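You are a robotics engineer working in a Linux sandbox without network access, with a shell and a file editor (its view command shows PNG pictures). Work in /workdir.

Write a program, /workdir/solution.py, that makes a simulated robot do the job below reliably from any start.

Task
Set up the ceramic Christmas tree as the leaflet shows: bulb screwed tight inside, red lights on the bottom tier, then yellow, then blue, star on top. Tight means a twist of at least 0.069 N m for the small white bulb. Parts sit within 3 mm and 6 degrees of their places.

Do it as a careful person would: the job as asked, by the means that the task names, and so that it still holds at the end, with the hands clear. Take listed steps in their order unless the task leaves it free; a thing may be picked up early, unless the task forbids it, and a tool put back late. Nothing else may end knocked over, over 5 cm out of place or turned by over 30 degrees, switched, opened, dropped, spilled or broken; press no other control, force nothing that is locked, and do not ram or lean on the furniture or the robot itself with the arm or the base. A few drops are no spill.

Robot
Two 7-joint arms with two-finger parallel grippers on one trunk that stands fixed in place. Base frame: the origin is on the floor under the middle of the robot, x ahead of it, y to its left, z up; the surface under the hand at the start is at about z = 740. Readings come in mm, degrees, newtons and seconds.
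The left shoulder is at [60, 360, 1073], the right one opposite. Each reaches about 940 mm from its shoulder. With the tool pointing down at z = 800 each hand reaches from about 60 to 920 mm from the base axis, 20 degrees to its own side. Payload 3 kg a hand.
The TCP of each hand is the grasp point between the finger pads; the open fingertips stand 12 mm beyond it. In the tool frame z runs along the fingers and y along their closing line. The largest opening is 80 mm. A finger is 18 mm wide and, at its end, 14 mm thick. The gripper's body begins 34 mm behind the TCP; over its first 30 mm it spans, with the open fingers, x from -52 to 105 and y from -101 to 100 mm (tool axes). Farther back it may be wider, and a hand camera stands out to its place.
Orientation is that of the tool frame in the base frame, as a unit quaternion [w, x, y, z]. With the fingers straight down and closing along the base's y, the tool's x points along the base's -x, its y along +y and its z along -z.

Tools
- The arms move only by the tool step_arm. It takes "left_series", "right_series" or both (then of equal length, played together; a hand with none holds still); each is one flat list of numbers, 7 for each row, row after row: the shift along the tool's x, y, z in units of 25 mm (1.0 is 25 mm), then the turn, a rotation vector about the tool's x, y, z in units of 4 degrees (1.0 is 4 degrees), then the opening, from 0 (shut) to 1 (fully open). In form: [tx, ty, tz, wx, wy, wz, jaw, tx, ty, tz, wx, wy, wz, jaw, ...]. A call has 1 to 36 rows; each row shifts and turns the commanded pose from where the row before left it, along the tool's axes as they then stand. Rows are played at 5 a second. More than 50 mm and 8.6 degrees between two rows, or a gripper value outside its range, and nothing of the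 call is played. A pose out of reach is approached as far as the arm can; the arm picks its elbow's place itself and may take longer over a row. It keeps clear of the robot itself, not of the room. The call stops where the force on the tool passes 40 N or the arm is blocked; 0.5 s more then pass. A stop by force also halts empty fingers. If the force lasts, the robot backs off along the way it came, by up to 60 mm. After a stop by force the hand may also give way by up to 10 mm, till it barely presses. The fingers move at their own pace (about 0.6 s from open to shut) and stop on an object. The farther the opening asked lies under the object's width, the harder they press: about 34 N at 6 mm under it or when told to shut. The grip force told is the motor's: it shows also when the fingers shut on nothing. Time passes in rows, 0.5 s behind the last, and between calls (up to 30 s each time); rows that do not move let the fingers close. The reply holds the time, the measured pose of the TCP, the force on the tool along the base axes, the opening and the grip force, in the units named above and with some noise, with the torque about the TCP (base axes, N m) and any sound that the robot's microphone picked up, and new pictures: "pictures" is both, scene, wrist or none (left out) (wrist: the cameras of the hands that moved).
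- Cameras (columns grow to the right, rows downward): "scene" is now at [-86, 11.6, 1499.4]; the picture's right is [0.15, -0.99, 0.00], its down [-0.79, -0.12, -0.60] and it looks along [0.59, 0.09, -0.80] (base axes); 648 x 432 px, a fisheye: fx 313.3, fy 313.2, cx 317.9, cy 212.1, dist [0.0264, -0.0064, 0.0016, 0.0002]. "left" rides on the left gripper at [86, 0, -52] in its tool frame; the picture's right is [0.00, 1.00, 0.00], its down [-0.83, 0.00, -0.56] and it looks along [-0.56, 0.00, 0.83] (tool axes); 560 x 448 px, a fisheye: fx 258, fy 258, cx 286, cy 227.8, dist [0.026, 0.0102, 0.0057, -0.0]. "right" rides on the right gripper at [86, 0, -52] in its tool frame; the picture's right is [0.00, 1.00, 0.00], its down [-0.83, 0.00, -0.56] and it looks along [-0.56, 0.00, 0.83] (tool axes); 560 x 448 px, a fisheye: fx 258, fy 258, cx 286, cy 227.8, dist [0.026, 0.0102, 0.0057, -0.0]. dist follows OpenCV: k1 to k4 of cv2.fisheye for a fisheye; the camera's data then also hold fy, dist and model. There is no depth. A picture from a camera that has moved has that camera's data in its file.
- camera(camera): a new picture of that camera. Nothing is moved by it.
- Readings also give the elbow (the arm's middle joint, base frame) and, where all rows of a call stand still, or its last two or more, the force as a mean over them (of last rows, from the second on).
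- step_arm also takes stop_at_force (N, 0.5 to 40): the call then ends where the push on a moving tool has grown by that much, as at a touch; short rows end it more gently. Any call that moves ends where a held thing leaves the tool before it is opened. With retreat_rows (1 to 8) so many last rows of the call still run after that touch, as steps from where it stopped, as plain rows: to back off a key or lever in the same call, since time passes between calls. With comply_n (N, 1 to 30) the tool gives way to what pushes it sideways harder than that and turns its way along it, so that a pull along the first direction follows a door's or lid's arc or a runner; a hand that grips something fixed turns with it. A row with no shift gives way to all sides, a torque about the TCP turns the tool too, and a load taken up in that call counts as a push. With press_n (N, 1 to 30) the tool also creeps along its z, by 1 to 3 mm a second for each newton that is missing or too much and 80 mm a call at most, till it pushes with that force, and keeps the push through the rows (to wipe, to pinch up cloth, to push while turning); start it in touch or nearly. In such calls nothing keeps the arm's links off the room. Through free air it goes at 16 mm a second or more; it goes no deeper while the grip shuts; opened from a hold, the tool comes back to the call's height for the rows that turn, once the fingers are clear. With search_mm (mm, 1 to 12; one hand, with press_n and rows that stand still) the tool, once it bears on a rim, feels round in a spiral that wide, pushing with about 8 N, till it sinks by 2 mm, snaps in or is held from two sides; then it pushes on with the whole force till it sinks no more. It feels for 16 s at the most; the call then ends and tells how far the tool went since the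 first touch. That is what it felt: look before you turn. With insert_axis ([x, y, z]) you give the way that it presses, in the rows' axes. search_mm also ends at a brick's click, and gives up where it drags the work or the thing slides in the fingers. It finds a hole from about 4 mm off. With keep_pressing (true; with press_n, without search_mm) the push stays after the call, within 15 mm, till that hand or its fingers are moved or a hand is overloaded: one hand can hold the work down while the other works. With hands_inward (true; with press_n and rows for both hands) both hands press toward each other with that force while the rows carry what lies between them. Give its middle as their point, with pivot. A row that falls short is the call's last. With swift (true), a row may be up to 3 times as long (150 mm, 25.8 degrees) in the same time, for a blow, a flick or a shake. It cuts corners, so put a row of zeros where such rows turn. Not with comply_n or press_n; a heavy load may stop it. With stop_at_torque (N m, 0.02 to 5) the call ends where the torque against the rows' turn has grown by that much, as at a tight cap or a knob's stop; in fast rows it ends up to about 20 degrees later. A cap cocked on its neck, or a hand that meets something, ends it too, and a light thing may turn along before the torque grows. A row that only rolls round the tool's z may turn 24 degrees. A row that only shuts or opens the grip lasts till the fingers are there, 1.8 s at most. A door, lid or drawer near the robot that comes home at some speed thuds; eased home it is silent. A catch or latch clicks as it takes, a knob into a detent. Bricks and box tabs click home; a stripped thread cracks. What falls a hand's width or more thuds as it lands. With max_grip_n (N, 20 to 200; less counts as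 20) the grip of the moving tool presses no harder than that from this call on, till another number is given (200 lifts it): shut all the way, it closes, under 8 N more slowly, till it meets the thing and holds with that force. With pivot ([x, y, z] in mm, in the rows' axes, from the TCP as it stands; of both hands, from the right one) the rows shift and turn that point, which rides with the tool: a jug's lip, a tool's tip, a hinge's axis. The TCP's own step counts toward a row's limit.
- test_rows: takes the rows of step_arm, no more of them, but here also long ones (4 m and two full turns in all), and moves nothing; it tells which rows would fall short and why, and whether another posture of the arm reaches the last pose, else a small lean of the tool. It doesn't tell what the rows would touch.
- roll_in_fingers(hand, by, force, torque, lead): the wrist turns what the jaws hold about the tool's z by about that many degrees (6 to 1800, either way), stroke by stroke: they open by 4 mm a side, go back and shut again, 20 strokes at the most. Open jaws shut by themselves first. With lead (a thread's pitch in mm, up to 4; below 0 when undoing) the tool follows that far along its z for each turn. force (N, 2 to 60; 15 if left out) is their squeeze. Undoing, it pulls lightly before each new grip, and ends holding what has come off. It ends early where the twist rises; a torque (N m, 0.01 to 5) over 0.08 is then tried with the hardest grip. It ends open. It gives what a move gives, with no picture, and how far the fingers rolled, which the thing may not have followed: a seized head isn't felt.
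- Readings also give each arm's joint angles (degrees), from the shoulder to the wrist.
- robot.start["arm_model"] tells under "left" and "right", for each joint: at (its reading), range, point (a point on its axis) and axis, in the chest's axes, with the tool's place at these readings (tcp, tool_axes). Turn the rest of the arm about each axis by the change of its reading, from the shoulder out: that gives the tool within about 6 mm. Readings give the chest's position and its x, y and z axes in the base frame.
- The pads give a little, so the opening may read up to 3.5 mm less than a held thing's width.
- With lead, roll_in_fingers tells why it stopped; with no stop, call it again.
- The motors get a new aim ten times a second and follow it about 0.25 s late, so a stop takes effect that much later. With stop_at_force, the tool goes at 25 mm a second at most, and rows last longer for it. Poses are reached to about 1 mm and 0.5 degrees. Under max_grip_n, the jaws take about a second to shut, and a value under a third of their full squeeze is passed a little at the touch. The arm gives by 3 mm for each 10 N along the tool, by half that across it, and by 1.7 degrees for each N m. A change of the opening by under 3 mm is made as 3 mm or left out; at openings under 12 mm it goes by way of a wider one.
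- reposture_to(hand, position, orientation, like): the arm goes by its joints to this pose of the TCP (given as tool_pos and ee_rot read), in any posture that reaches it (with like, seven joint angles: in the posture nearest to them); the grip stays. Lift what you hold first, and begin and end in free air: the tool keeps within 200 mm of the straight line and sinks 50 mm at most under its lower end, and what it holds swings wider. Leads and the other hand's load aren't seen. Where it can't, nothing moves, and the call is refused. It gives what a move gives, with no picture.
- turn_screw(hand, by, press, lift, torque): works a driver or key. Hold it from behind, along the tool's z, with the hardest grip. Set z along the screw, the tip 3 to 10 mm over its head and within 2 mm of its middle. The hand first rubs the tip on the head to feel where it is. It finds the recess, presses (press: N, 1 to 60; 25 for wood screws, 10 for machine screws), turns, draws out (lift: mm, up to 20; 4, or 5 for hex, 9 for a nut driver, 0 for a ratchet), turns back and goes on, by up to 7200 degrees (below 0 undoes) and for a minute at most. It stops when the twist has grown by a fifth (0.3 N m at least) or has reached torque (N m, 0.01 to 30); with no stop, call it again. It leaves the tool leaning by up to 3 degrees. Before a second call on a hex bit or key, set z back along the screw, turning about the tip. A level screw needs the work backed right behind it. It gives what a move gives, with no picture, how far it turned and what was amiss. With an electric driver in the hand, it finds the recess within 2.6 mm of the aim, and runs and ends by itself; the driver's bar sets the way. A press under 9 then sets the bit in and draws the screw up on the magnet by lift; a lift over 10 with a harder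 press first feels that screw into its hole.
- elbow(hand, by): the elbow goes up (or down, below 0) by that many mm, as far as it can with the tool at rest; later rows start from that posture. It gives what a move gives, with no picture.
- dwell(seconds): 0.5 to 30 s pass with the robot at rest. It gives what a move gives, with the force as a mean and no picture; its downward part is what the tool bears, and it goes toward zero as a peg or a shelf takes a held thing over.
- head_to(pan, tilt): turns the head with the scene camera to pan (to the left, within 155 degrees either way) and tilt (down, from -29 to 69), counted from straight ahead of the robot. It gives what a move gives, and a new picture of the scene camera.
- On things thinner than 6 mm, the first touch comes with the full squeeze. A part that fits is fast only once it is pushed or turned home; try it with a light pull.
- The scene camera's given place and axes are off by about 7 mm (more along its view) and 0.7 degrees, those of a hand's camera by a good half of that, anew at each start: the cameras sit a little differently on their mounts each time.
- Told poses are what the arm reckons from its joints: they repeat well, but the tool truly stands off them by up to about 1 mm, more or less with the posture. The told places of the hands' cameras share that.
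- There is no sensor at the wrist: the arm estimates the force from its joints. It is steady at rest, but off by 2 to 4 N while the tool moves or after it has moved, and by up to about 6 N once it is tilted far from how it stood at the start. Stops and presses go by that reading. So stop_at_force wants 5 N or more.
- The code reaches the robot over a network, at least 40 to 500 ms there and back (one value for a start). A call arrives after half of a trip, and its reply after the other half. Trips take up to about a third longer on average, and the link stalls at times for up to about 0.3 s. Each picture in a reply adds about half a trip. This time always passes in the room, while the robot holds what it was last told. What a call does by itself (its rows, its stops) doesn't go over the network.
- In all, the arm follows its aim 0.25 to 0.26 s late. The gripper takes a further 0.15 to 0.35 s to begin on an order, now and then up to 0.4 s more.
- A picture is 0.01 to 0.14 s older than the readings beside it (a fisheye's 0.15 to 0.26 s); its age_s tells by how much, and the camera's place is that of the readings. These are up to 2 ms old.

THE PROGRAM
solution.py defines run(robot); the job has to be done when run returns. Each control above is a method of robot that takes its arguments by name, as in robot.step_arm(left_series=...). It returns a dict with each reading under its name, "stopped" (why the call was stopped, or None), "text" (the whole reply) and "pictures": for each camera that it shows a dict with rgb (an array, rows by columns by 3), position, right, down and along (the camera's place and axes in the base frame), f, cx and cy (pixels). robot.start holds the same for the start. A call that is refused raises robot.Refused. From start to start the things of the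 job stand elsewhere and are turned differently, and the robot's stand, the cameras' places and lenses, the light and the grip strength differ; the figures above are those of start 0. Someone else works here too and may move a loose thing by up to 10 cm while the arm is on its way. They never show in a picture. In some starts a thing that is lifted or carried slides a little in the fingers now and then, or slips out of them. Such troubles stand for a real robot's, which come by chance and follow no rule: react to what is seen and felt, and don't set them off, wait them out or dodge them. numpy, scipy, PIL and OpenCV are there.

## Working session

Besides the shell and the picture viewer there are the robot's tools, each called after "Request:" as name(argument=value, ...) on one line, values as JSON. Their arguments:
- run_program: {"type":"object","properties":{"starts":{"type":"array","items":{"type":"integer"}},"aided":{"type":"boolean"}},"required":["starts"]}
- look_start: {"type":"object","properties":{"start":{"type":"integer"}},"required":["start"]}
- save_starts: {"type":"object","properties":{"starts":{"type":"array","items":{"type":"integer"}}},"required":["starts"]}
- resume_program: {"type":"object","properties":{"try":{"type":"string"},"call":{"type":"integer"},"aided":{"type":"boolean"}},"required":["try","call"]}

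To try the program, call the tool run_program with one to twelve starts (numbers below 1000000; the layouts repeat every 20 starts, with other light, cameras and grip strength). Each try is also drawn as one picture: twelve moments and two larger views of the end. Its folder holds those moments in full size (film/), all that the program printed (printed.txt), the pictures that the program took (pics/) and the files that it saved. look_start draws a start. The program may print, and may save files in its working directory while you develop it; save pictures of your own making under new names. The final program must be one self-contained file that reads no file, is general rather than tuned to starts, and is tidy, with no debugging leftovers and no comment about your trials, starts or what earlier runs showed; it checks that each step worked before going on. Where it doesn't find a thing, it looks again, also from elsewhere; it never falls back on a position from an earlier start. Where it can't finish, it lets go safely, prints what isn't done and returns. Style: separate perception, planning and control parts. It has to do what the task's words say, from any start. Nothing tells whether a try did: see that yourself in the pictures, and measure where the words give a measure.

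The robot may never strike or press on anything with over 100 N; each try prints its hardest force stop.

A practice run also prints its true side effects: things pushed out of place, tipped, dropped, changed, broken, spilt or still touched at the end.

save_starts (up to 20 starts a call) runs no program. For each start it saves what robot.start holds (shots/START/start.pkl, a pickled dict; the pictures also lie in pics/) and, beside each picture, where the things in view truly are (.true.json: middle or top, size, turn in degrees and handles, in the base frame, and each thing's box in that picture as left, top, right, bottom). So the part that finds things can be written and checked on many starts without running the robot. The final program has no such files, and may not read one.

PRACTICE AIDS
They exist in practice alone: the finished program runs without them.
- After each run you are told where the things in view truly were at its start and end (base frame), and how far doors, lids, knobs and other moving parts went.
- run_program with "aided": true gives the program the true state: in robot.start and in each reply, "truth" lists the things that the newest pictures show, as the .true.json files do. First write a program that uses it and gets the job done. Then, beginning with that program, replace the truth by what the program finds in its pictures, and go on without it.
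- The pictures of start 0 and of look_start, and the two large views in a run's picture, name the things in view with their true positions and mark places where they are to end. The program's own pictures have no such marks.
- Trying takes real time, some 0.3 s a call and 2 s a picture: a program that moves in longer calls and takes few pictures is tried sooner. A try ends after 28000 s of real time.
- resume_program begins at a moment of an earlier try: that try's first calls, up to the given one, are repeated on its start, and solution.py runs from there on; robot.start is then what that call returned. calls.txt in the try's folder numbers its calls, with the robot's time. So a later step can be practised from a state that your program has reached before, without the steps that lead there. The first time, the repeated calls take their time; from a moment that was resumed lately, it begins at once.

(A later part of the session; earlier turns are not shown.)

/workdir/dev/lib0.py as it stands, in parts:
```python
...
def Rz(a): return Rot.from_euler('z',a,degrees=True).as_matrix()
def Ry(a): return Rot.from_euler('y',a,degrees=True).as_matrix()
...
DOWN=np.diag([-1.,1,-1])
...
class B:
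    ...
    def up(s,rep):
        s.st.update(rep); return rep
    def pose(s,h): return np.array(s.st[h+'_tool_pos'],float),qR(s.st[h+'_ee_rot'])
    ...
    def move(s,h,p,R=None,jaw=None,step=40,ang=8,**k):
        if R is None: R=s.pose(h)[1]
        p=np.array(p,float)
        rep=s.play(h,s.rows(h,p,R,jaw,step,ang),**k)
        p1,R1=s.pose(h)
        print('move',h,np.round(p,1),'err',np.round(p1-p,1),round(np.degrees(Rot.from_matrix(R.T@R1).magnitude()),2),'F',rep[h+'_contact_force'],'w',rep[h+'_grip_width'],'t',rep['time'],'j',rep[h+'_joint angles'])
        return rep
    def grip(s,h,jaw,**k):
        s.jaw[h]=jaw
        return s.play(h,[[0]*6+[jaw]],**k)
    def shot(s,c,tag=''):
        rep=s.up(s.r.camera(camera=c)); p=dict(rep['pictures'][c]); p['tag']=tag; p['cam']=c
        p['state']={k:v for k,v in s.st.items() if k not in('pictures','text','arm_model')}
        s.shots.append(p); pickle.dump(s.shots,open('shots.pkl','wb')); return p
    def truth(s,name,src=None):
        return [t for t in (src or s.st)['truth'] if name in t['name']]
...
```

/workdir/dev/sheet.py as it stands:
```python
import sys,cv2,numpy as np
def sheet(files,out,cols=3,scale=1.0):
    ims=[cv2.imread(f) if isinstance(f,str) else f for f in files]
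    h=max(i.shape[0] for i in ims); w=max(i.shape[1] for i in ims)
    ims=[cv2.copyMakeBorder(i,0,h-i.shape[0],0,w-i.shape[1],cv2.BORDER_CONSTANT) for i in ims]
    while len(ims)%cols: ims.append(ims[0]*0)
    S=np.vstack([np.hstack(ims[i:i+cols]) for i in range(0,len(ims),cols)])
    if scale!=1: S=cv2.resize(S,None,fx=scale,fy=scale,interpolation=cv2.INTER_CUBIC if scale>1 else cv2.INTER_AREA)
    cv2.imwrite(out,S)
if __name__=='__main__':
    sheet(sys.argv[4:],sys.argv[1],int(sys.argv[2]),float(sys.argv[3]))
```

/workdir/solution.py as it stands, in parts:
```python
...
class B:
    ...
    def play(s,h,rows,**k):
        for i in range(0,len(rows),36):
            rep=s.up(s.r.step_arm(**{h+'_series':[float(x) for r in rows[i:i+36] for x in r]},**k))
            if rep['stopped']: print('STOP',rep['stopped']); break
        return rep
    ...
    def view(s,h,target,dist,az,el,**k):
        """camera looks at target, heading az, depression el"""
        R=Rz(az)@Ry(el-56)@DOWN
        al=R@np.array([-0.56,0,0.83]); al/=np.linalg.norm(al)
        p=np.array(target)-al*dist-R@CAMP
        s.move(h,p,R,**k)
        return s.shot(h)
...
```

Request:
resume_program(try="005_start0", call=10, aided=true)

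```text
start 0: the program ran to its end; ended at 55 s after 27 calls; force stops 0; side effects: xt bulb is still touched; picture: runs/006_start0/film.png
truly, at the start (base frame, mm): tree base middle [552.0, -7.0, 770.0], turned -117.0 degrees; ceramic tree middle [494.0, 219.0, 842.0], turned 27.0 degrees; red peg light middle [476.0, -182.0, 766.0], turned 146.0 degrees; red peg light middle [717.0, -135.0, 766.0], turned -9.0 degrees; red peg light middle [642.0, -395.0, 757.0], turned 80.0 degrees; red peg light middle [665.0, -102.0, 766.0], turned -177.0 degrees; red peg light middle [434.0, -302.0, 757.0], turned 46.0 degrees; yellow peg light middle [494.0, -133.0, 766.0], turned 51.0 degrees; yellow peg light middle [498.0, -396.0, 757.0], turned -76.0 degrees; yellow peg light middle [717.0, 1.0, 766.0], turned -162.0 degrees; yellow peg light middle [552.0, -320.0, 766.0], turned -100.0 degrees; blue peg light middle [456.0, -140.0, 757.0], turned 53.0 degrees; blue peg light middle [701.0, -48.0, 766.0], turned 36.0 degrees; blue peg light middle [487.0, -227.0, 766.0], turned -99.0 degrees; orange star middle [640.0, -330.0, 780.0], turned -90.0 degrees; small white bulb middle [675.0, 197.0, 759.0], turned 1.0 degrees
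truly, at the end (base frame, mm): tree base middle [552.0, -7.0, 770.0], turned -117.0 degrees; ceramic tree middle [494.0, 219.0, 842.0], turned 27.0 degrees; red peg light middle [476.0, -182.0, 766.0], turned 146.0 degrees; red peg light middle [717.0, -135.0, 766.0], turned -9.0 degrees; red peg light middle [642.0, -395.0, 757.0], turned 80.0 degrees; red peg light middle [665.0, -102.0, 766.0], turned -177.0 degrees; red peg light middle [434.0, -302.0, 757.0], turned 46.0 degrees; yellow peg light middle [494.0, -133.0, 766.0], turned 51.0 degrees; yellow peg light middle [498.0, -396.0, 757.0], turned -76.0 degrees; yellow peg light middle [717.0, 1.0, 766.0], turned -162.0 degrees; yellow peg light middle [552.0, -320.0, 766.0], turned -100.0 degrees; blue peg light middle [456.0, -140.0, 757.0], turned 53.0 degrees; blue peg light middle [701.0, -48.0, 766.0], turned 36.0 degrees; blue peg light middle [487.0, -227.0, 766.0], turned -99.0 degrees; orange star middle [640.0, -330.0, 780.0], turned -90.0 degrees; small white bulb middle [556.0, -7.0, 854.0], turned 145.0 degrees
move right [ 380. -300.  900.] err [-0.2  0.3  0.5] 0.11 F [1.0, -1.5, 0.0] w 79.9 t 17.4 j [6.9, -19.3, 4.6, 169.2, 3.0, 30.0, 8.6]
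move left [ 520.  100. 1050.] err [-1.   0.1  0.6] 0.27 F [0.6, 1.1, 1.0] w 19.6 t 33.1 j [20.4, -2.4, 9.1, 124.5, 0.2, 57.6, -0.6]
move left [ 520.  100. 1050.] err [ 0.   0.1 -0.9] 0.52 F [0.5, 0.3, -0.9] w 19.6 t 36.0 j [21.2, -1.7, 8.2, 123.9, 0.3, 58.1, -80.4]
move left [ 520.  100. 1050.] err [ 0.2 -0.8 -0.5] 0.36 F [-0.7, 0.7, -1.3] w 19.6 t 38.9 j [23.9, -8.8, 7.2, 137.6, -16.0, 34.6, -137.0]
move left [ 552.   50. 1050.] err [-0.1 -0.4  0.9] 0.51 F [-0.9, 1.4, -2.4] w 19.6 t 41.2 j [12.2, -2.3, 20.2, 133.7, -151.7, 23.4, -21.3]
move left [552.  -7. 980.] err [ 0.   0.  -0.9] 0.09 F [-2.0, 1.5, -2.5] w 19.6 t 42.6 j [11.3, 11.1, 27.6, 130.9, -146.9, 35.9, -26.3]
move right [ 480. -250. 1000.] err [ 0.1 -0.4  0. ] 0.2 F [0.5, -0.6, -0.4] w 79.9 t 45.1 j [18.7, -13.9, -4.0, 145.3, -1.5, 48.7, -54.1]
move right [ 502.7 -142.5 1073.8] err [-0.7 -0.7  0.5] 0.29 F [-0.2, 1.0, 0.5] w 79.9 t 46.6 j [31.6, -17.7, -9.5, 143.8, 34.4, 37.1, -73.0]
move left [552.  -7. 860.] err [-0.2  0.2  0.6] 0.14 F [-0.6, 1.3, -3.8] w 19.6 t 52.5 j [13.9, 28.0, 25.6, 130.0, -154.9, 51.0, -22.0]
move right [ 502.7 -142.5  943.8] err [0.7 0.5 0.3] 0.22 F [1.5, -0.8, 0.9] w 79.9 t 54.0 j [38.0, -1.7, -12.2, 146.0, 60.3, 23.9, -98.1]
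[{'name': 'small white bulb', 'centre': [556.0, -7.0, 854.0], 'size': [21.0, 21.0, 47.0], 'yaw': 145.0, 'tilt': 0, 'foot_top_z': [830.0, 877.0]}]
```

```bash
cd /workdir; python3 - <<'E'
import sys; sys.path.insert(0,'/workdir/dev')
from sheet import *; from cam import *
S=pickle.load(open('runs/006_start0/shots.pkl','rb'))
im=[cv2.rotate(s['rgb'][...,::-1].copy(),cv2.ROTATE_180) for s in S]
sheet([i[30:170,110:440] for i in im[:4]],'dev/a.png',2,2.8)
sheet(im[4:7]+[S[7]['rgb'][...,::-1]],'dev/b.png',2,1.2)
print([s['state']['right_grip_width'] for s in S])
E
```

```text
[79.9, 40.0, 15.9, 0.0, 79.9, 79.9, 79.9, 79.9]
```

View /workdir/dev/a.png

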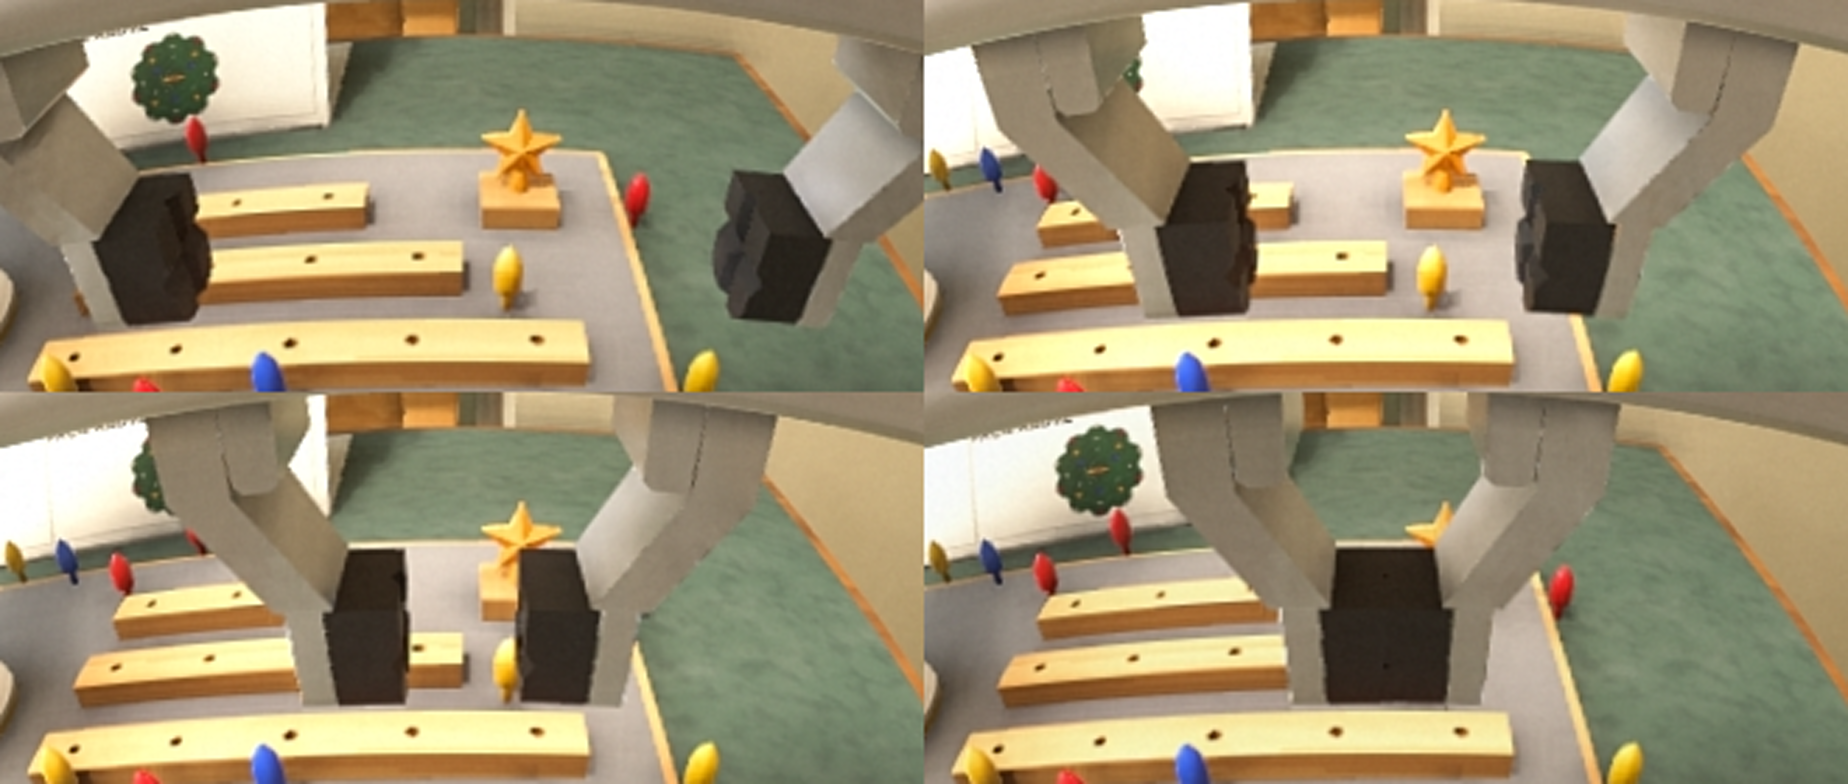

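View /workdir/dev/b.png

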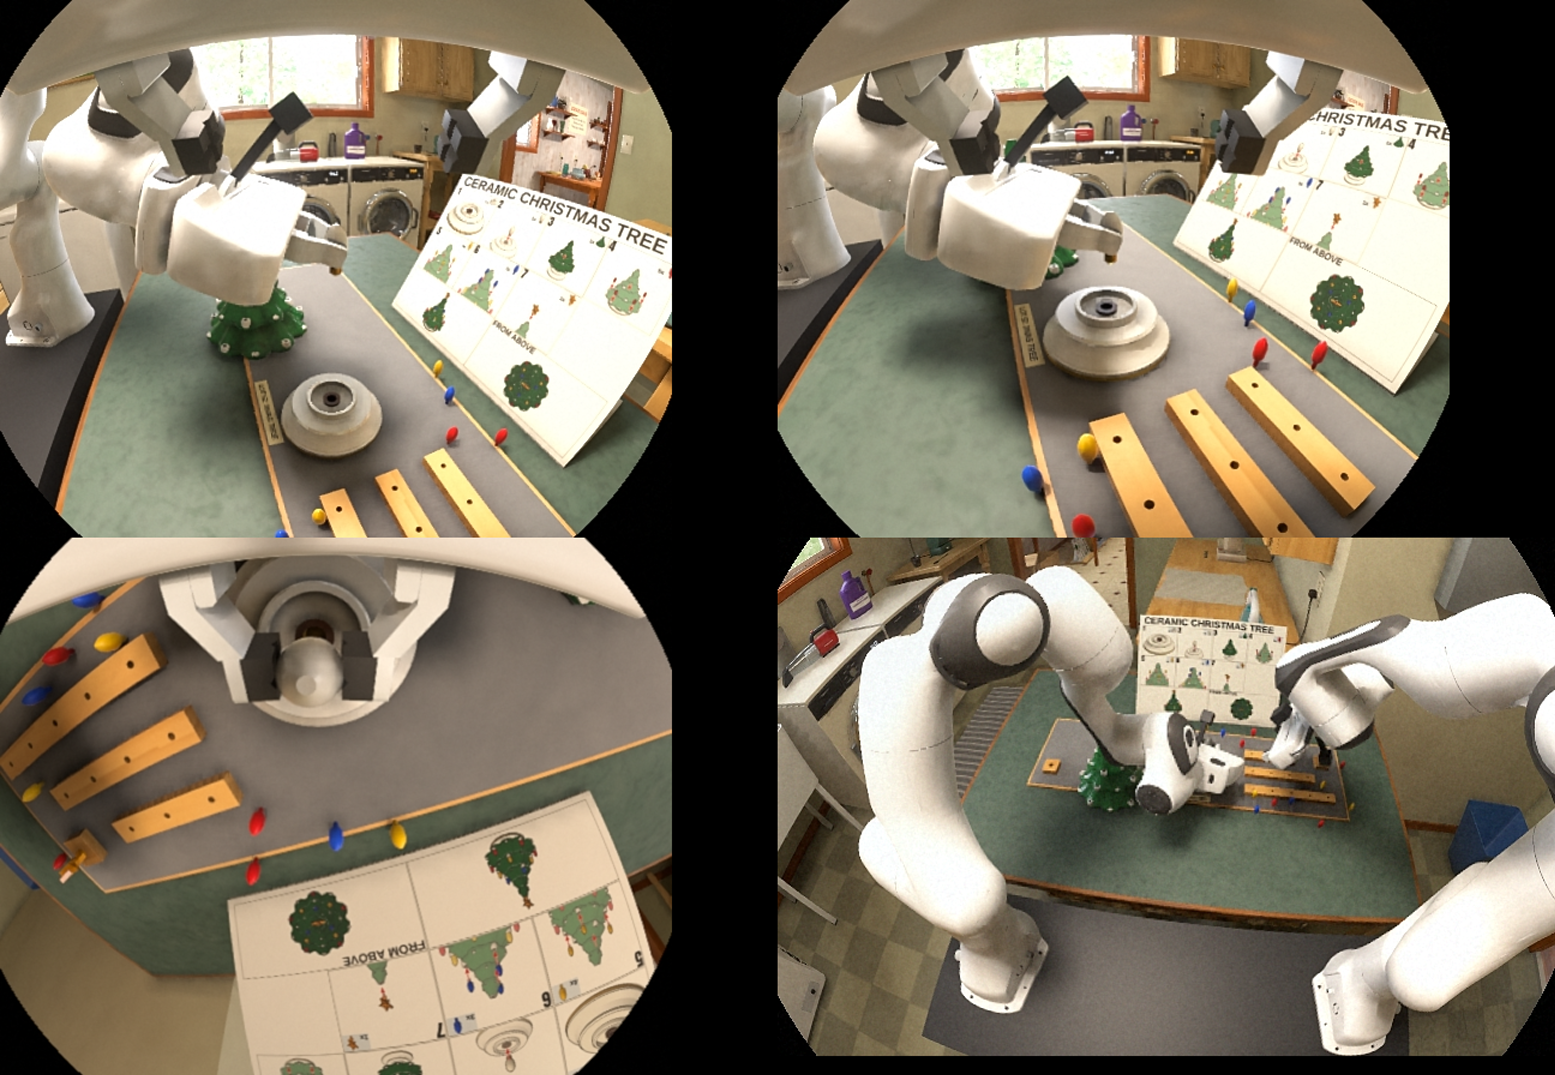

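```bash
cd /workdir; cat dev/lib0.py > dev/lib1.py; cat >> dev/lib1.py <<'E'
def say(b,h,rep,*names):
    print('   ',[l for l in rep['text'].split('\n') if not any(k in l for k in('chest','joint','elbow','head pan','ee_rot','left_' if h=='right' else 'right_'))])
    for n in names: print('      ',[(t['name'],t['centre'],t['yaw'],t['tilt'],t['foot_top_z']) for t in b.truth(n)])
def tr(b,*names):
    for n in names: print('      ',[(t['name'],t['centre'],t['yaw'],t['tilt'],t['foot_top_z']) for t in b.truth(n)])
def via(b,h,p,azs,**k):
    for R in azs: b.move(h,p,R,**k)
E
cat dev/lib1.py > solution.py; cat >> solution.py <<'E'
def run(robot):
    b=B(robot); b.jaw['left']=0
    R=Rz(-200)@Ry(70)@DOWN
    b.move('left',[548,-7,825],R,stop_at_force=8); b.shot('right'); b.shot('left'); tr(b,'bulb')
    say(b,'left',b.move('left',[548,-7,800],R,step=2,stop_at_force=6)); b.shot('right'); tr(b,'bulb','base')
    say(b,'left',b.grip('left',0.5)); b.shot('right'); tr(b,'bulb')
    p,R=b.pose('left')
    b.move('left',p-R[:,2]*60); b.move('left',p-R[:,2]*60+[0,0,200]); b.move('left',[500,300,1100],Rz(-180)@Ry(20)@DOWN)
    b.shot('right'); tr(b,'bulb')
    t=b.truth('bulb')[0]; c=np.array(t['centre'])
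    b.move('right',c+[0,0,90],Rz(45)@DOWN,jaw=0.45); b.shot('right')
    b.move('right',c+[0,0,7],step=10,stop_at_force=8); b.shot('right')
    for i in range(2):
        rep=b.up(robot.roll_in_fingers(hand='right',by=1800,force=15,torque=0.075,lead=2.5)); say(b,'right',rep); b.shot('right'); tr(b,'bulb','base')
E
```

```text
(no output)
```

Request:
resume_program(try="006_start0", call=37, aided=true)

```text
start 0: the program ran to its end; ended at 159 s after 19 calls; force stops 0; side effects: none; picture: runs/007_start0/film.png
truly, at the start (base frame, mm): tree base middle [552.0, -7.0, 770.0], turned -117.0 degrees; ceramic tree middle [494.0, 219.0, 842.0], turned 27.0 degrees; red peg light middle [476.0, -182.0, 766.0], turned 146.0 degrees; red peg light middle [717.0, -135.0, 766.0], turned -9.0 degrees; red peg light middle [642.0, -395.0, 757.0], turned 80.0 degrees; red peg light middle [665.0, -102.0, 766.0], turned -177.0 degrees; red peg light middle [434.0, -302.0, 757.0], turned 46.0 degrees; yellow peg light middle [494.0, -133.0, 766.0], turned 51.0 degrees; yellow peg light middle [498.0, -396.0, 757.0], turned -76.0 degrees; yellow peg light middle [717.0, 1.0, 766.0], turned -162.0 degrees; yellow peg light middle [552.0, -320.0, 766.0], turned -100.0 degrees; blue peg light middle [456.0, -140.0, 757.0], turned 53.0 degrees; blue peg light middle [701.0, -48.0, 766.0], turned 36.0 degrees; blue peg light middle [487.0, -227.0, 766.0], turned -99.0 degrees; orange star middle [640.0, -330.0, 780.0], turned -90.0 degrees; small white bulb middle [675.0, 197.0, 759.0], turned 1.0 degrees
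truly, at the end (base frame, mm): tree base middle [552.0, -7.0, 770.0], turned -117.0 degrees; ceramic tree middle [494.0, 219.0, 842.0], turned 27.0 degrees; red peg light middle [476.0, -182.0, 766.0], turned 146.0 degrees; red peg light middle [717.0, -135.0, 766.0], turned -9.0 degrees; red peg light middle [642.0, -395.0, 757.0], turned 80.0 degrees; red peg light middle [665.0, -102.0, 766.0], turned -177.0 degrees; red peg light middle [434.0, -302.0, 757.0], turned 46.0 degrees; yellow peg light middle [494.0, -133.0, 766.0], turned 51.0 degrees; yellow peg light middle [498.0, -396.0, 757.0], turned -76.0 degrees; yellow peg light middle [717.0, 1.0, 766.0], turned -162.0 degrees; yellow peg light middle [552.0, -320.0, 766.0], turned -100.0 degrees; blue peg light middle [456.0, -140.0, 757.0], turned 53.0 degrees; blue peg light middle [701.0, -48.0, 766.0], turned 36.0 degrees; blue peg light middle [487.0, -227.0, 766.0], turned -99.0 degrees; orange star middle [640.0, -330.0, 780.0], turned -90.0 degrees; small white bulb middle [552.0, -7.0, 798.0], turned 157.0 degrees
.1]
    ['time: 60.5', 'left_tool_pos: [548.3, -7.3, 811.4]', 'left_contact_force: [-0.4, 1.3, -2.8]', 'left_ft_torque: [-0.32, -0.2, -0.04]', 'left_grip_width: 19.6', 'left_finger_force: 20.1', "stopped in row 10 (left hand): the force on the tool changed by as much as was asked; the commanded pose now lies on the row's line, as far along as the tool got"]
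       [('small white bulb', [552.0, -7.0, 805.0], 145.0, 0, [782.0, 829.0])]
       [('tree base', [552.0, -7.0, 770.0], -117.0, 0, [749.0, 791.0])]
    ['time: 61.9', 'left_tool_pos: [548.4, -7.3, 811.5]', 'left_contact_force: [-0.9, 1.5, -2.8]', 'left_mean force: [-0.7, 1.48, -2.91]', 'left_ft_torque: [-0.31, -0.16, -0.01]', 'left_grip_width: 39.6', 'left_finger_force: 0.0']
       [('small white bulb', [552.0, -7.0, 805.0], 145.0, 0, [782.0, 829.0])]
move left [495.5  12.  832.1] err [0.  0.6 0. ] 0.16 F [0.0, 1.4, -2.3] w 39.6 t 63.4 j [16.0, 27.0, 26.3, 139.4, -154.0, 59.5, -18.3]
move left [ 495.5   12.  1032.1] err [-0.8 -1.4 -0.6] 0.25 F [-0.3, 0.5, -2.5] w 39.6 t 65.1 j [13.0, -4.6, 27.8, 139.8, -139.7, 29.6, -26.7]
move left [ 500.  300. 1100.] err [ 0.4 -0.7  0.8] 0.59 F [-0.6, -1.0, -1.6] w 39.6 t 67.9 j [36.8, -32.4, -27.3, 148.6, -25.9, 43.2, -153.3]
       [('small white bulb', [552.0, -7.0, 805.0], 145.0, 0, [782.0, 829.0])]
move right [552.  -7. 895.] err [ 0.  -1.1  0.2] 0.42 F [-0.4, -1.0, 0.6] w 35.5 t 70.0 j [51.6, 23.8, -16.6, 114.9, 9.5, 42.5, -15.4]
move right [552.  -7. 812.] err [0.  1.4 0.4] 0.36 F [-0.9, -1.1, 1.1] w 35.5 t 74.4 j [50.4, 33.4, -14.5, 114.3, 14.2, 33.7, -18.6]
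    ['time: 137.1', 'right_tool_pos: [551.9, -7.0, 804.0]', 'right_contact_force: [-0.8, 1.2, 1.2]', 'right_mean force: [-1.18, 0.88, 1.29]', 'right_ft_torque: [-0.09, -0.11, -0.09]', 'right_grip_width: 31.8', 'right_finger_force: 0.1', 'fingers rolled: 1040.0', 'strokes: 7']
       [('small white bulb', [552.0, -7.0, 798.0], -172.0, 0, [774.0, 821.0])]
       [('tree base', [552.0, -7.0, 770.0], -117.0, 0, [749.0, 791.0])]
    ['time: 158.3', 'right_tool_pos: [551.8, -6.8, 803.6]', 'right_contact_force: [0.0, -0.6, 0.0]', 'right_mean force: [0.04, -0.49, -0.08]', 'right_ft_torque: [0.03, -0.1, -0.03]', 'right_grip_width: 31.8', 'right_finger_force: 0.1', 'fingers rolled: 22.0', 'strokes: 2', 'stopped: the twist at the wrist rose to the torque asked for']
       [('small white bulb', [552.0, -7.0, 798.0], 157.0, 0, [774.0, 821.0])]
       [('tree base', [552.0, -7.0, 770.0], -117.0, 0, [749.0, 791.0])]
```

```bash
cd /workdir; tail -3 runs/007_start0/calls.txt; cat dev/lib1.py > solution.py; cat >> solution.py <<'E'
def run(robot):
    b=B(robot)
    for tq in (0.1,0.13,0.2):
        rep=b.up(robot.roll_in_fingers(hand='right',by=90,force=20,torque=tq,lead=2.5)); say(b,'right',rep); b.shot('right'); tr(b,'bulb','base')
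    b.grip('right',0,max_grip_n=200)
    say(b,'right',b.up(robot.dwell(seconds=1)))
    for i in range(8):
        rep=b.play('right',[[0,0,0,0,0,1,0],[0]*7,[0]*7],pictures='wrist'); print(rep['right_ft_torque'],rep['right_finger_force'],rep['right_grip_width'],rep['stopped'],[k for k in rep if 'sound' in k or 'hear' in k]); tr(b,'bulb','base')
    say(b,'right',b.grip('right',0.5))
E
```

```text
54 137.4 s camera
55 158.3 s roll_in_fingers
56 158.5 s camera
```

Request:
resume_program(try="007_start0", call=56, aided=true)

```text
start 0: the program ran to its end; ended at 211 s after 17 calls; force stops 0; side effects: none; picture: runs/008_start0/film.png
truly, at the start (base frame, mm): tree base middle [552.0, -7.0, 770.0], turned -117.0 degrees; ceramic tree middle [494.0, 219.0, 842.0], turned 27.0 degrees; red peg light middle [476.0, -182.0, 766.0], turned 146.0 degrees; red peg light middle [717.0, -135.0, 766.0], turned -9.0 degrees; red peg light middle [642.0, -395.0, 757.0], turned 80.0 degrees; red peg light middle [665.0, -102.0, 766.0], turned -177.0 degrees; red peg light middle [434.0, -302.0, 757.0], turned 46.0 degrees; yellow peg light middle [494.0, -133.0, 766.0], turned 51.0 degrees; yellow peg light middle [498.0, -396.0, 757.0], turned -76.0 degrees; yellow peg light middle [717.0, 1.0, 766.0], turned -162.0 degrees; yellow peg light middle [552.0, -320.0, 766.0], turned -100.0 degrees; blue peg light middle [456.0, -140.0, 757.0], turned 53.0 degrees; blue peg light middle [701.0, -48.0, 766.0], turned 36.0 degrees; blue peg light middle [487.0, -227.0, 766.0], turned -99.0 degrees; orange star middle [640.0, -330.0, 780.0], turned -90.0 degrees; small white bulb middle [675.0, 197.0, 759.0], turned 1.0 degrees
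truly, at the end (base frame, mm): tree base middle [552.0, -7.0, 770.0], turned -140.0 degrees; ceramic tree middle [494.0, 219.0, 842.0], turned 27.0 degrees; red peg light middle [476.0, -182.0, 766.0], turned 146.0 degrees; red peg light middle [717.0, -135.0, 766.0], turned -9.0 degrees; red peg light middle [642.0, -395.0, 757.0], turned 80.0 degrees; red peg light middle [665.0, -102.0, 766.0], turned -177.0 degrees; red peg light middle [434.0, -302.0, 757.0], turned 46.0 degrees; yellow peg light middle [494.0, -133.0, 766.0], turned 51.0 degrees; yellow peg light middle [498.0, -396.0, 757.0], turned -76.0 degrees; yellow peg light middle [717.0, 1.0, 766.0], turned -162.0 degrees; yellow peg light middle [552.0, -320.0, 766.0], turned -100.0 degrees; blue peg light middle [456.0, -140.0, 757.0], turned 53.0 degrees; blue peg light middle [701.0, -48.0, 766.0], turned 36.0 degrees; blue peg light middle [487.0, -227.0, 766.0], turned -99.0 degrees; orange star middle [640.0, -330.0, 780.0], turned -90.0 degrees; small white bulb middle [552.0, -7.0, 798.0], turned 122.0 degrees
0.0], -117.0, 0, [749.0, 791.0])]
    ['time: 195.2', 'right_tool_pos: [551.6, -6.9, 803.5]', 'right_contact_force: [-0.9, -0.5, -2.0]', 'right_mean force: [-0.82, -0.39, -1.85]', 'right_ft_torque: [0.02, -0.09, -0.03]', 'right_grip_width: 32.2', 'right_finger_force: 0.0', 'fingers rolled: 2.0', 'strokes: 2', 'stopped: the twist at the wrist rose to the torque asked for']
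       [('small white bulb', [552.0, -7.0, 798.0], 147.0, 0, [774.0, 821.0])]
       [('tree base', [552.0, -7.0, 770.0], -117.0, 0, [749.0, 791.0])]
    ['time: 198.6', 'right_tool_pos: [551.6, -6.9, 803.5]', 'right_contact_force: [-0.8, -0.6, -2.0]', 'right_mean force: [-0.78, -0.56, -1.97]', 'right_ft_torque: [0.02, -0.09, -0.02]', 'right_grip_width: 20.0', 'right_finger_force: 34.1']
[-0.01, -0.1, 0.21] 34.0 20.0 None []
       [('small white bulb', [552.0, -7.0, 798.0], 143.0, 0, [774.0, 821.0])]
       [('tree base', [552.0, -7.0, 770.0], -119.0, 0, [749.0, 791.0])]
[0.06, 0.13, 0.08] 34.0 20.0 None []
       [('small white bulb', [552.0, -7.0, 798.0], 139.0, 0, [774.0, 821.0])]
       [('tree base', [552.0, -7.0, 770.0], -122.0, 0, [749.0, 791.0])]
[0.09, 0.08, 0.1] 34.3 20.0 None []
       [('small white bulb', [552.0, -7.0, 798.0], 136.0, 0, [774.0, 821.0])]
       [('tree base', [552.0, -7.0, 770.0], -126.0, 0, [749.0, 791.0])]
[-0.11, 0.02, 0.1] 34.5 20.0 None []
       [('small white bulb', [552.0, -7.0, 798.0], 132.0, 0, [774.0, 821.0])]
       [('tree base', [552.0, -7.0, 770.0], -130.0, 0, [749.0, 791.0])]
[-0.03, 0.02, -0.05] 34.6 20.0 None []
       [('small white bulb', [553.0, -7.0, 798.0], 128.0, 0, [774.0, 821.0])]
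       [('tree base', [553.0, -7.0, 770.0], -134.0, 0, [749.0, 791.0])]
[0.06, 0.1, 0.12] 33.9 20.0 None []
       [('small white bulb', [552.0, -7.0, 798.0], 125.0, 0, [774.0, 821.0])]
       [('tree base', [552.0, -7.0, 770.0], -137.0, 0, [749.0, 791.0])]
[0.05, 0.11, 0.07] 34.0 20.0 None []
       [('small white bulb', [552.0, -7.0, 798.0], 121.0, 0, [774.0, 821.0])]
       [('tree base', [552.0, -7.0, 770.0], -140.0, 0, [749.0, 791.0])]
[0.07, 0.05, 0.13] 34.3 20.0 None []
       [('small white bulb', [552.0, -7.0, 798.0], 121.0, 0, [774.0, 821.0])]
       [('tree base', [552.0, -7.0, 770.0], -140.0, 0, [749.0, 791.0])]
    ['time: 211.3', 'right_tool_pos: [551.5, -7.2, 803.6]', 'right_contact_force: [0.2, -0.6, -0.6]', 'right_mean force: [0.23, -0.74, -0.59]', 'right_ft_torque: [0.08, 0.05, -0.13]', 'right_grip_width: 40.0', 'right_finger_force: 0.1']
```

```bash
cd /workdir; cat runs/008_start0/printed.txt | cut -c1-400
```

```text
    ['time: 170.5', 'right_tool_pos: [551.7, -6.8, 803.6]', 'right_contact_force: [-0.6, -1.6, -1.6]', 'right_mean force: [-0.52, -1.54, -1.55]', 'right_ft_torque: [0.33, 0.01, -0.09]', 'right_grip_width: 31.8', 'right_finger_force: 0.0', 'fingers rolled: 2.0', 'strokes: 2', 'stopped: the twist at the wrist rose to the torque asked for']
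       [('small white bulb', [552.0, -7.0, 798.0], 153.0, 0, [774.0, 821.0])]
       [('tree base', [552.0, -7.0, 770.0], -117.0, 0, [749.0, 791.0])]
    ['time: 182.7', 'right_tool_pos: [551.6, -7.0, 803.5]', 'right_contact_force: [0.2, 1.6, 1.3]', 'right_mean force: [0.09, 1.66, 1.34]', 'right_ft_torque: [-0.15, -0.02, -0.24]', 'right_grip_width: 31.8', 'right_finger_force: 0.1', 'fingers rolled: 2.0', 'strokes: 2', 'stopped: the twist at the wrist rose to the torque asked for']
       [('small white bulb', [552.0, -7.0, 798.0], 146.0, 0, [774.0, 821.0])]
       [('tree base', [552.0, -7.0, 770.0], -117.0, 0, [749.0, 791.0])]
    ['time: 195.2', 'right_tool_pos: [551.6, -6.9, 803.5]', 'right_contact_force: [-0.9, -0.5, -2.0]', 'right_mean force: [-0.82, -0.39, -1.85]', 'right_ft_torque: [0.02, -0.09, -0.03]', 'right_grip_width: 32.2', 'right_finger_force: 0.0', 'fingers rolled: 2.0', 'strokes: 2', 'stopped: the twist at the wrist rose to the torque asked for']
       [('small white bulb', [552.0, -7.0, 798.0], 147.0, 0, [774.0, 821.0])]
       [('tree base', [552.0, -7.0, 770.0], -117.0, 0, [749.0, 791.0])]
    ['time: 198.6', 'right_tool_pos: [551.6, -6.9, 803.5]', 'right_contact_force: [-0.8, -0.6, -2.0]', 'right_mean force: [-0.78, -0.56, -1.97]', 'right_ft_torque: [0.02, -0.09, -0.02]', 'right_grip_width: 20.0', 'right_finger_force: 34.1']
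[-0.01, -0.1, 0.21] 34.0 20.0 None []
       [('small white bulb', [552.0, -7.0, 798.0], 143.0, 0, [774.0, 821.0])]
       [('tree base', [552.0, -7.0, 770.0], -119.0, 0, [749.0, 791.0])]
[0.06, 0.13, 0.08] 34.0 20.0 None []
       [('small white bulb', [552.0, -7.0, 798.0], 139.0, 0, [774.0, 821.0])]
       [('tree base', [552.0, -7.0, 770.0], -122.0, 0, [749.0, 791.0])]
[0.09, 0.08, 0.1] 34.3 20.0 None []
       [('small white bulb', [552.0, -7.0, 798.0], 136.0, 0, [774.0, 821.0])]
       [('tree base', [552.0, -7.0, 770.0], -126.0, 0, [749.0, 791.0])]
[-0.11, 0.02, 0.1] 34.5 20.0 None []
       [('small white bulb', [552.0, -7.0, 798.0], 132.0, 0, [774.0, 821.0])]
       [('tree base', [552.0, -7.0, 770.0], -130.0, 0, [749.0, 791.0])]
[-0.03, 0.02, -0.05] 34.6 20.0 None []
       [('small white bulb', [553.0, -7.0, 798.0], 128.0, 0, [774.0, 821.0])]
       [('tree base', [553.0, -7.0, 770.0], -134.0, 0, [749.0, 791.0])]
[0.06, 0.1, 0.12] 33.9 20.0 None []
       [('small white bulb', [552.0, -7.0, 798.0], 125.0, 0, [774.0, 821.0])]
       [('tree base', [552.0, -7.0, 770.0], -137.0, 0, [749.0, 791.0])]
[0.05, 0.11, 0.07] 34.0 20.0 None []
       [('small white bulb', [552.0, -7.0, 798.0], 121.0, 0, [774.0, 821.0])]
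       [('tree base', [552.0, -7.0, 770.0], -140.0, 0, [749.0, 791.0])]
[0.07, 0.05, 0.13] 34.3 20.0 None []
       [('small white bulb', [552.0, -7.0, 798.0], 121.0, 0, [774.0, 821.0])]
       [('tree base', [552.0, -7.0, 770.0], -140.0, 0, [749.0, 791.0])]
    ['time: 211.3', 'right_tool_pos: [551.5, -7.2, 803.6]', 'right_contact_force: [0.2, -0.6, -0.6]', 'right_mean force: [0.23, -0.74, -0.59]', 'right_ft_torque: [0.08, 0.05, -0.13]', 'right_grip_width: 40.0', 'right_finger_force: 0.1']
```

```bash
cd /workdir; cat dev/lib1.py > solution.py; cat >> solution.py <<'E'
def run(robot):
    b=B(robot)
    b.move('right',[552,-7,950],jaw=1); b.move('right',[450,-300,1000],Rz(60)@DOWN); b.view('right',[540,30,830],380,70,30)
    T=np.array([493.7,219.5,905])
    via(b,'left',[494,219,1060],[Rz(-120)@DOWN,Rz(-30)@DOWN],jaw=0.8)
    say(b,'left',b.move('left',T,step=20,stop_at_force=8)); b.shot('left')
    say(b,'left',b.grip('left',0,max_grip_n=200)); b.shot('left'); tr(b,'tree')
    b.move('left',T+[0,0,10],step=5); say(b,'left',b.up(robot.dwell(seconds=1))); b.shot('right'); tr(b,'tree')
    b.move('left',T+[0,0,90],step=15); say(b,'left',b.up(robot.dwell(seconds=1))); b.shot('right'); tr(b,'tree')
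    b.move('left',[552,-7,995],step=15); say(b,'left',b.up(robot.dwell(seconds=1))); b.shot('right'); tr(b,'tree')
    t=b.truth('ceramic')[0]['centre']; p=b.pose('left')[0]
    say(b,'left',b.move('left',[p[0]+552-t[0],p[1]-7-t[1],915],step=4,stop_at_force=6)); b.shot('right'); tr(b,'tree')
    say(b,'left',b.up(robot.dwell(seconds=1)))
    say(b,'left',b.grip('left',0.7)); b.shot('right'); tr(b,'tree')
    b.move('left',[552,-7,1060]); b.shot('right'); b.shot('left'); tr(b,'tree')
E
```

```text
(no output)
```

Request:
resume_program(try="007_start0", call=56, aided=true)

```text
start 0: the program ran to its end; ended at 203 s after 27 calls; force stops 0; side effects: none; picture: runs/009_start0/film.png
truly, at the start (base frame, mm): tree base middle [552.0, -7.0, 770.0], turned -117.0 degrees; ceramic tree middle [494.0, 219.0, 842.0], turned 27.0 degrees; red peg light middle [476.0, -182.0, 766.0], turned 146.0 degrees; red peg light middle [717.0, -135.0, 766.0], turned -9.0 degrees; red peg light middle [642.0, -395.0, 757.0], turned 80.0 degrees; red peg light middle [665.0, -102.0, 766.0], turned -177.0 degrees; red peg light middle [434.0, -302.0, 757.0], turned 46.0 degrees; yellow peg light middle [494.0, -133.0, 766.0], turned 51.0 degrees; yellow peg light middle [498.0, -396.0, 757.0], turned -76.0 degrees; yellow peg light middle [717.0, 1.0, 766.0], turned -162.0 degrees; yellow peg light middle [552.0, -320.0, 766.0], turned -100.0 degrees; blue peg light middle [456.0, -140.0, 757.0], turned 53.0 degrees; blue peg light middle [701.0, -48.0, 766.0], turned 36.0 degrees; blue peg light middle [487.0, -227.0, 766.0], turned -99.0 degrees; orange star middle [640.0, -330.0, 780.0], turned -90.0 degrees; small white bulb middle [675.0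, 197.0, 759.0], turned 1.0 degrees
truly, at the end (base frame, mm): tree base middle [552.0, -7.0, 770.0], turned -117.0 degrees; ceramic tree middle [553.0, -8.0, 876.0], turned 27.0 degrees; red peg light middle [476.0, -182.0, 766.0], turned 146.0 degrees; red peg light middle [717.0, -135.0, 766.0], turned -9.0 degrees; red peg light middle [642.0, -395.0, 757.0], turned 80.0 degrees; red peg light middle [665.0, -102.0, 766.0], turned -177.0 degrees; red peg light middle [434.0, -302.0, 757.0], turned 46.0 degrees; yellow peg light middle [494.0, -133.0, 766.0], turned 51.0 degrees; yellow peg light middle [498.0, -396.0, 757.0], turned -76.0 degrees; yellow peg light middle [717.0, 1.0, 766.0], turned -162.0 degrees; yellow peg light middle [552.0, -320.0, 766.0], turned -100.0 degrees; blue peg light middle [456.0, -140.0, 757.0], turned 53.0 degrees; blue peg light middle [701.0, -48.0, 766.0], turned 36.0 degrees; blue peg light middle [487.0, -227.0, 766.0], turned -99.0 degrees; orange star middle [640.0, -330.0, 780.0], turned -90.0 degrees; grey felt board middle [590.0, 30.0, 752.0], turned -90.0 degrees
[494.1, 219.0, 994.6]', 'left_contact_force: [1.2, 0.9, -4.8]', 'left_mean force: [1.27, 0.83, -4.67]', 'left_ft_torque: [0.03, 0.0, -0.15]', 'left_grip_width: 34.4', 'left_finger_force: 33.7']
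       [('tree base', [552.0, -7.0, 770.0], -117.0, 0, [749.0, 791.0]), ('ceramic tree', [495.0, 218.0, 932.0], 27.0, 0, [838.0, 1026.0])]
move left [552.  -7. 995.] err [-0.9 -0.1 -0.1] 0.11 F [-0.6, 1.1, -5.0] w 34.4 t 191.1 j [31.8, 15.5, 5.3, 109.8, -1.6, 54.8, 7.7]
    ['time: 192.8', 'left_tool_pos: [551.2, -6.8, 994.8]', 'left_contact_force: [-0.6, 1.0, -4.9]', 'left_mean force: [-0.45, 1.05, -5.03]', 'left_ft_torque: [-0.05, 0.04, -0.07]', 'left_grip_width: 34.4', 'left_finger_force: 34.3']
       [('tree base', [552.0, -7.0, 770.0], -117.0, 0, [749.0, 791.0]), ('ceramic tree', [552.0, -8.0, 932.0], 27.0, 0, [839.0, 1026.0])]
STOP stopped in row 16 (left hand): the force on the tool changed by as much as was asked; the commanded pose now lies on the row's line, as far along as the tool got
move left [551.2  -5.8 915. ] err [ 0.8 -0.9 24. ] 0.11 F [0.2, -1.0, -2.9] w 34.4 t 197.1 j [34.3, 19.9, 2.5, 112.2, -1.0, 47.9, 7.2]
    ['time: 197.1', 'left_tool_pos: [552.0, -6.7, 939.0]', 'left_contact_force: [0.2, -1.0, -2.9]', 'left_ft_torque: [0.05, -0.19, 0.02]', 'left_grip_width: 34.4', 'left_finger_force: 33.7', "stopped in row 16 (left hand): the force on the tool changed by as much as was asked; the commanded pose now lies on the row's line, as far along as the tool got"]
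       [('tree base', [552.0, -7.0, 770.0], -117.0, 0, [749.0, 791.0]), ('ceramic tree', [553.0, -7.0, 877.0], 27.0, 0, [783.0, 970.0])]
    ['time: 199.1', 'left_tool_pos: [552.1, -6.6, 939.0]', 'left_contact_force: [-0.1, -0.8, -2.6]', 'left_mean force: [-0.04, -0.96, -2.79]', 'left_ft_torque: [0.06, -0.2, 0.0]', 'left_grip_width: 34.4', 'left_finger_force: 33.9']
    ['time: 200.2', 'left_tool_pos: [552.0, -5.5, 939.2]', 'left_contact_force: [0.2, -0.8, 1.0]', 'left_mean force: [0.11, -0.74, -0.13]', 'left_ft_torque: [0.17, -0.16, 0.0]', 'left_grip_width: 56.6', 'left_finger_force: 0.0']
       [('tree base', [552.0, -7.0, 770.0], -117.0, 0, [749.0, 791.0]), ('ceramic tree', [553.0, -8.0, 876.0], 27.0, 0, [783.0, 970.0])]
move left [ 552.   -7. 1060.] err [-0.2 -0.4  0.5] 0.16 F [0.8, -0.3, 0.6] w 56.6 t 202.0 j [33.7, 11.8, 3.2, 104.8, -0.6, 63.3, 7.1]
       [('tree base', [552.0, -7.0, 770.0], -117.0, 0, [749.0, 791.0]), ('ceramic tree', [553.0, -8.0, 876.0], 27.0, 0, [783.0, 970.0])]
```

```bash
cd /workdir; head -22 runs/009_start0/printed.txt | cut -c1-300;  python3 - <<'E'
import sys; sys.path.insert(0,'/workdir/dev')
from sheet import *; from cam import *
S=pickle.load(open('runs/009_start0/shots.pkl','rb'))
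im=[cv2.rotate(s['rgb'][...,::-1].copy(),cv2.ROTATE_180) for s in S]
sheet([im[i][0:330,100:450] for i in (2,5,6,8)],'dev/a.png',4,1.4)
E
```

```text
move right [552.  -7. 950.] err [ 0.5 -0.3 -0.6] 0.11 F [-0.6, 0.2, -0.6] w 79.9 t 160.1 j [22.6, 18.1, 13.7, 114.0, -6.0, 48.0, -14.7]
move right [ 450. -300. 1000.] err [-1.5  0.3 -0.5] 0.47 F [0.9, 1.0, -1.7] w 79.9 t 162.4 j [8.1, -21.5, 0.6, 152.8, 0.5, 48.4, -51.5]
move right [ 461.7 -185.2 1010.9] err [ 0.3 -0.9 -0.9] 0.46 F [0.9, -0.4, -1.0] w 79.9 t 164.0 j [27.1, -19.9, -7.2, 154.3, 32.9, 33.0, -76.1]
move left [ 494.  219. 1060.] err [ 0.2  0.4 -0.1] 0.36 F [0.2, 1.2, 0.3] w 63.6 t 166.7 j [34.6, -15.5, -15.9, 136.8, -5.1, 58.1, -97.9]
move left [ 494.  219. 1060.] err [ 0.4 -0.7  0. ] 0.21 F [1.2, 0.0, -0.3] w 63.6 t 169.8 j [23.4, -14.8, -5.2, 136.5, -1.4, 58.3, -11.0]
move left [493.7 219.5 905. ] err [-0.1  0.6  0. ] 0.3 F [0.6, 0.7, -0.2] w 63.6 t 176.8 j [23.0, 1.0, -5.2, 145.6, 0.6, 33.6, -13.0]
    ['time: 176.8', 'left_tool_pos: [493.6, 220.1, 905.0]', 'left_contact_force: [0.6, 0.7, -0.2]', 'left_ft_torque: [-0.09, 0.0, 0.03]', 'left_grip_width: 63.6', 'left_finger_force: 0.0']
    ['time: 179.0', 'left_tool_pos: [493.2, 220.2, 904.9]', 'left_contact_force: [0.5, 1.1, 0.1]', 'left_mean force: [-0.08, 0.92, 0.57]', 'left_ft_torque: [-0.05, -0.13, 0.0]', 'left_grip_width: 34.4', 'left_finger_force: 33.9']
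       [('tree base', [552.0, -7.0, 770.0], -117.0, 0, [749.0, 791.0]), ('ceramic tree', [494.0, 219.0, 842.0], 27.0, 0, [749.0, 936.0])]
move left [493.7 219.5 915. ] err [0.3 0.3 0.6] 0.11 F [0.4, 0.8, -6.2] w 34.4 t 180.9 j [23.0, -0.4, -5.1, 145.3, 0.2, 35.2, -12.4]
    ['time: 182.6', 'left_tool_pos: [493.9, 219.8, 915.3]', 'left_contact_force: [0.0, 0.6, -6.3]', 'left_mean force: [-0.02, 0.57, -6.19]', 'left_ft_torque: [0.11, -0.07, -0.13]', 'left_grip_width: 34.4', 'left_finger_force: 33.9']
       [('tree base', [552.0, -7.0, 770.0], -117.0, 0, [749.0, 791.0]), ('ceramic tree', [494.0, 219.0, 853.0], 27.0, 0, [759.0, 947.0])]
move left [493.7 219.5 995. ] err [ 0.2 -0.3 -0.1] 0.12 F [1.4, 1.0, -4.8] w 34.4 t 184.9 j [22.6, -9.7, -4.6, 141.8, -0.9, 48.0, -11.5]
    ['time: 186.9', 'left_tool_pos: [494.1, 219.0, 994.6]', 'left_contact_force: [1.2, 0.9, -4.8]', 'left_mean force: [1.27, 0.83, -4.67]', 'left_ft_torque: [0.03, 0.0, -0.15]', 'left_grip_width: 34.4', 'left_finger_force: 33.7']
       [('tree base', [552.0, -7.0, 770.0], -117.0, 0, [749.0, 791.0]), ('ceramic tree', [495.0, 218.0, 932.0], 27.0, 0, [838.0, 1026.0])]
move left [552.  -7. 995.] err [-0.9 -0.1 -0.1] 0.11 F [-0.6, 1.1, -5.0] w 34.4 t 191.1 j [31.8, 15.5, 5.3, 109.8, -1.6, 54.8, 7.7]
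    ['time: 192.8', 'left_tool_pos: [551.2, -6.8, 994.8]', 'left_contact_force: [-0.6, 1.0, -4.9]', 'left_mean force: [-0.45, 1.05, -5.03]', 'left_ft_torque: [-0.05, 0.04, -0.07]', 'left_grip_width: 34.4', 'left_finger_force: 34.3']
       [('tree base', [552.0, -7.0, 770.0], -117.0, 0, [749.0, 791.0]), ('ceramic tree', [552.0, -8.0, 932.0], 27.0, 0, [839.0, 1026.0])]
STOP stopped in row 16 (left hand): the force on the tool changed by as much as was asked; the commanded pose now lies on the row's line, as far along as the tool got
move left [551.2  -5.8 915. ] err [ 0.8 -0.9 24. ] 0.11 F [0.2, -1.0, -2.9] w 34.4 t 197.1 j [34.3, 19.9, 2.5, 112.2, -1.0, 47.9, 7.2]
    ['time: 197.1', 'left_tool_pos: [552.0, -6.7, 939.0]', 'left_contact_force: [0.2, -1.0, -2.9]', 'left_ft_torque: [0.05, -0.19, 0.02]', 'left_grip_width: 34.4', 'left_finger_force: 33.7', "stopped in row 16 (left hand): the force on the tool changed by as much as was asked; the commanded pose now
       [('tree base', [552.0, -7.0, 770.0], -117.0, 0, [749.0, 791.0]), ('ceramic tree', [553.0, -7.0, 877.0], 27.0, 0, [783.0, 970.0])]
```

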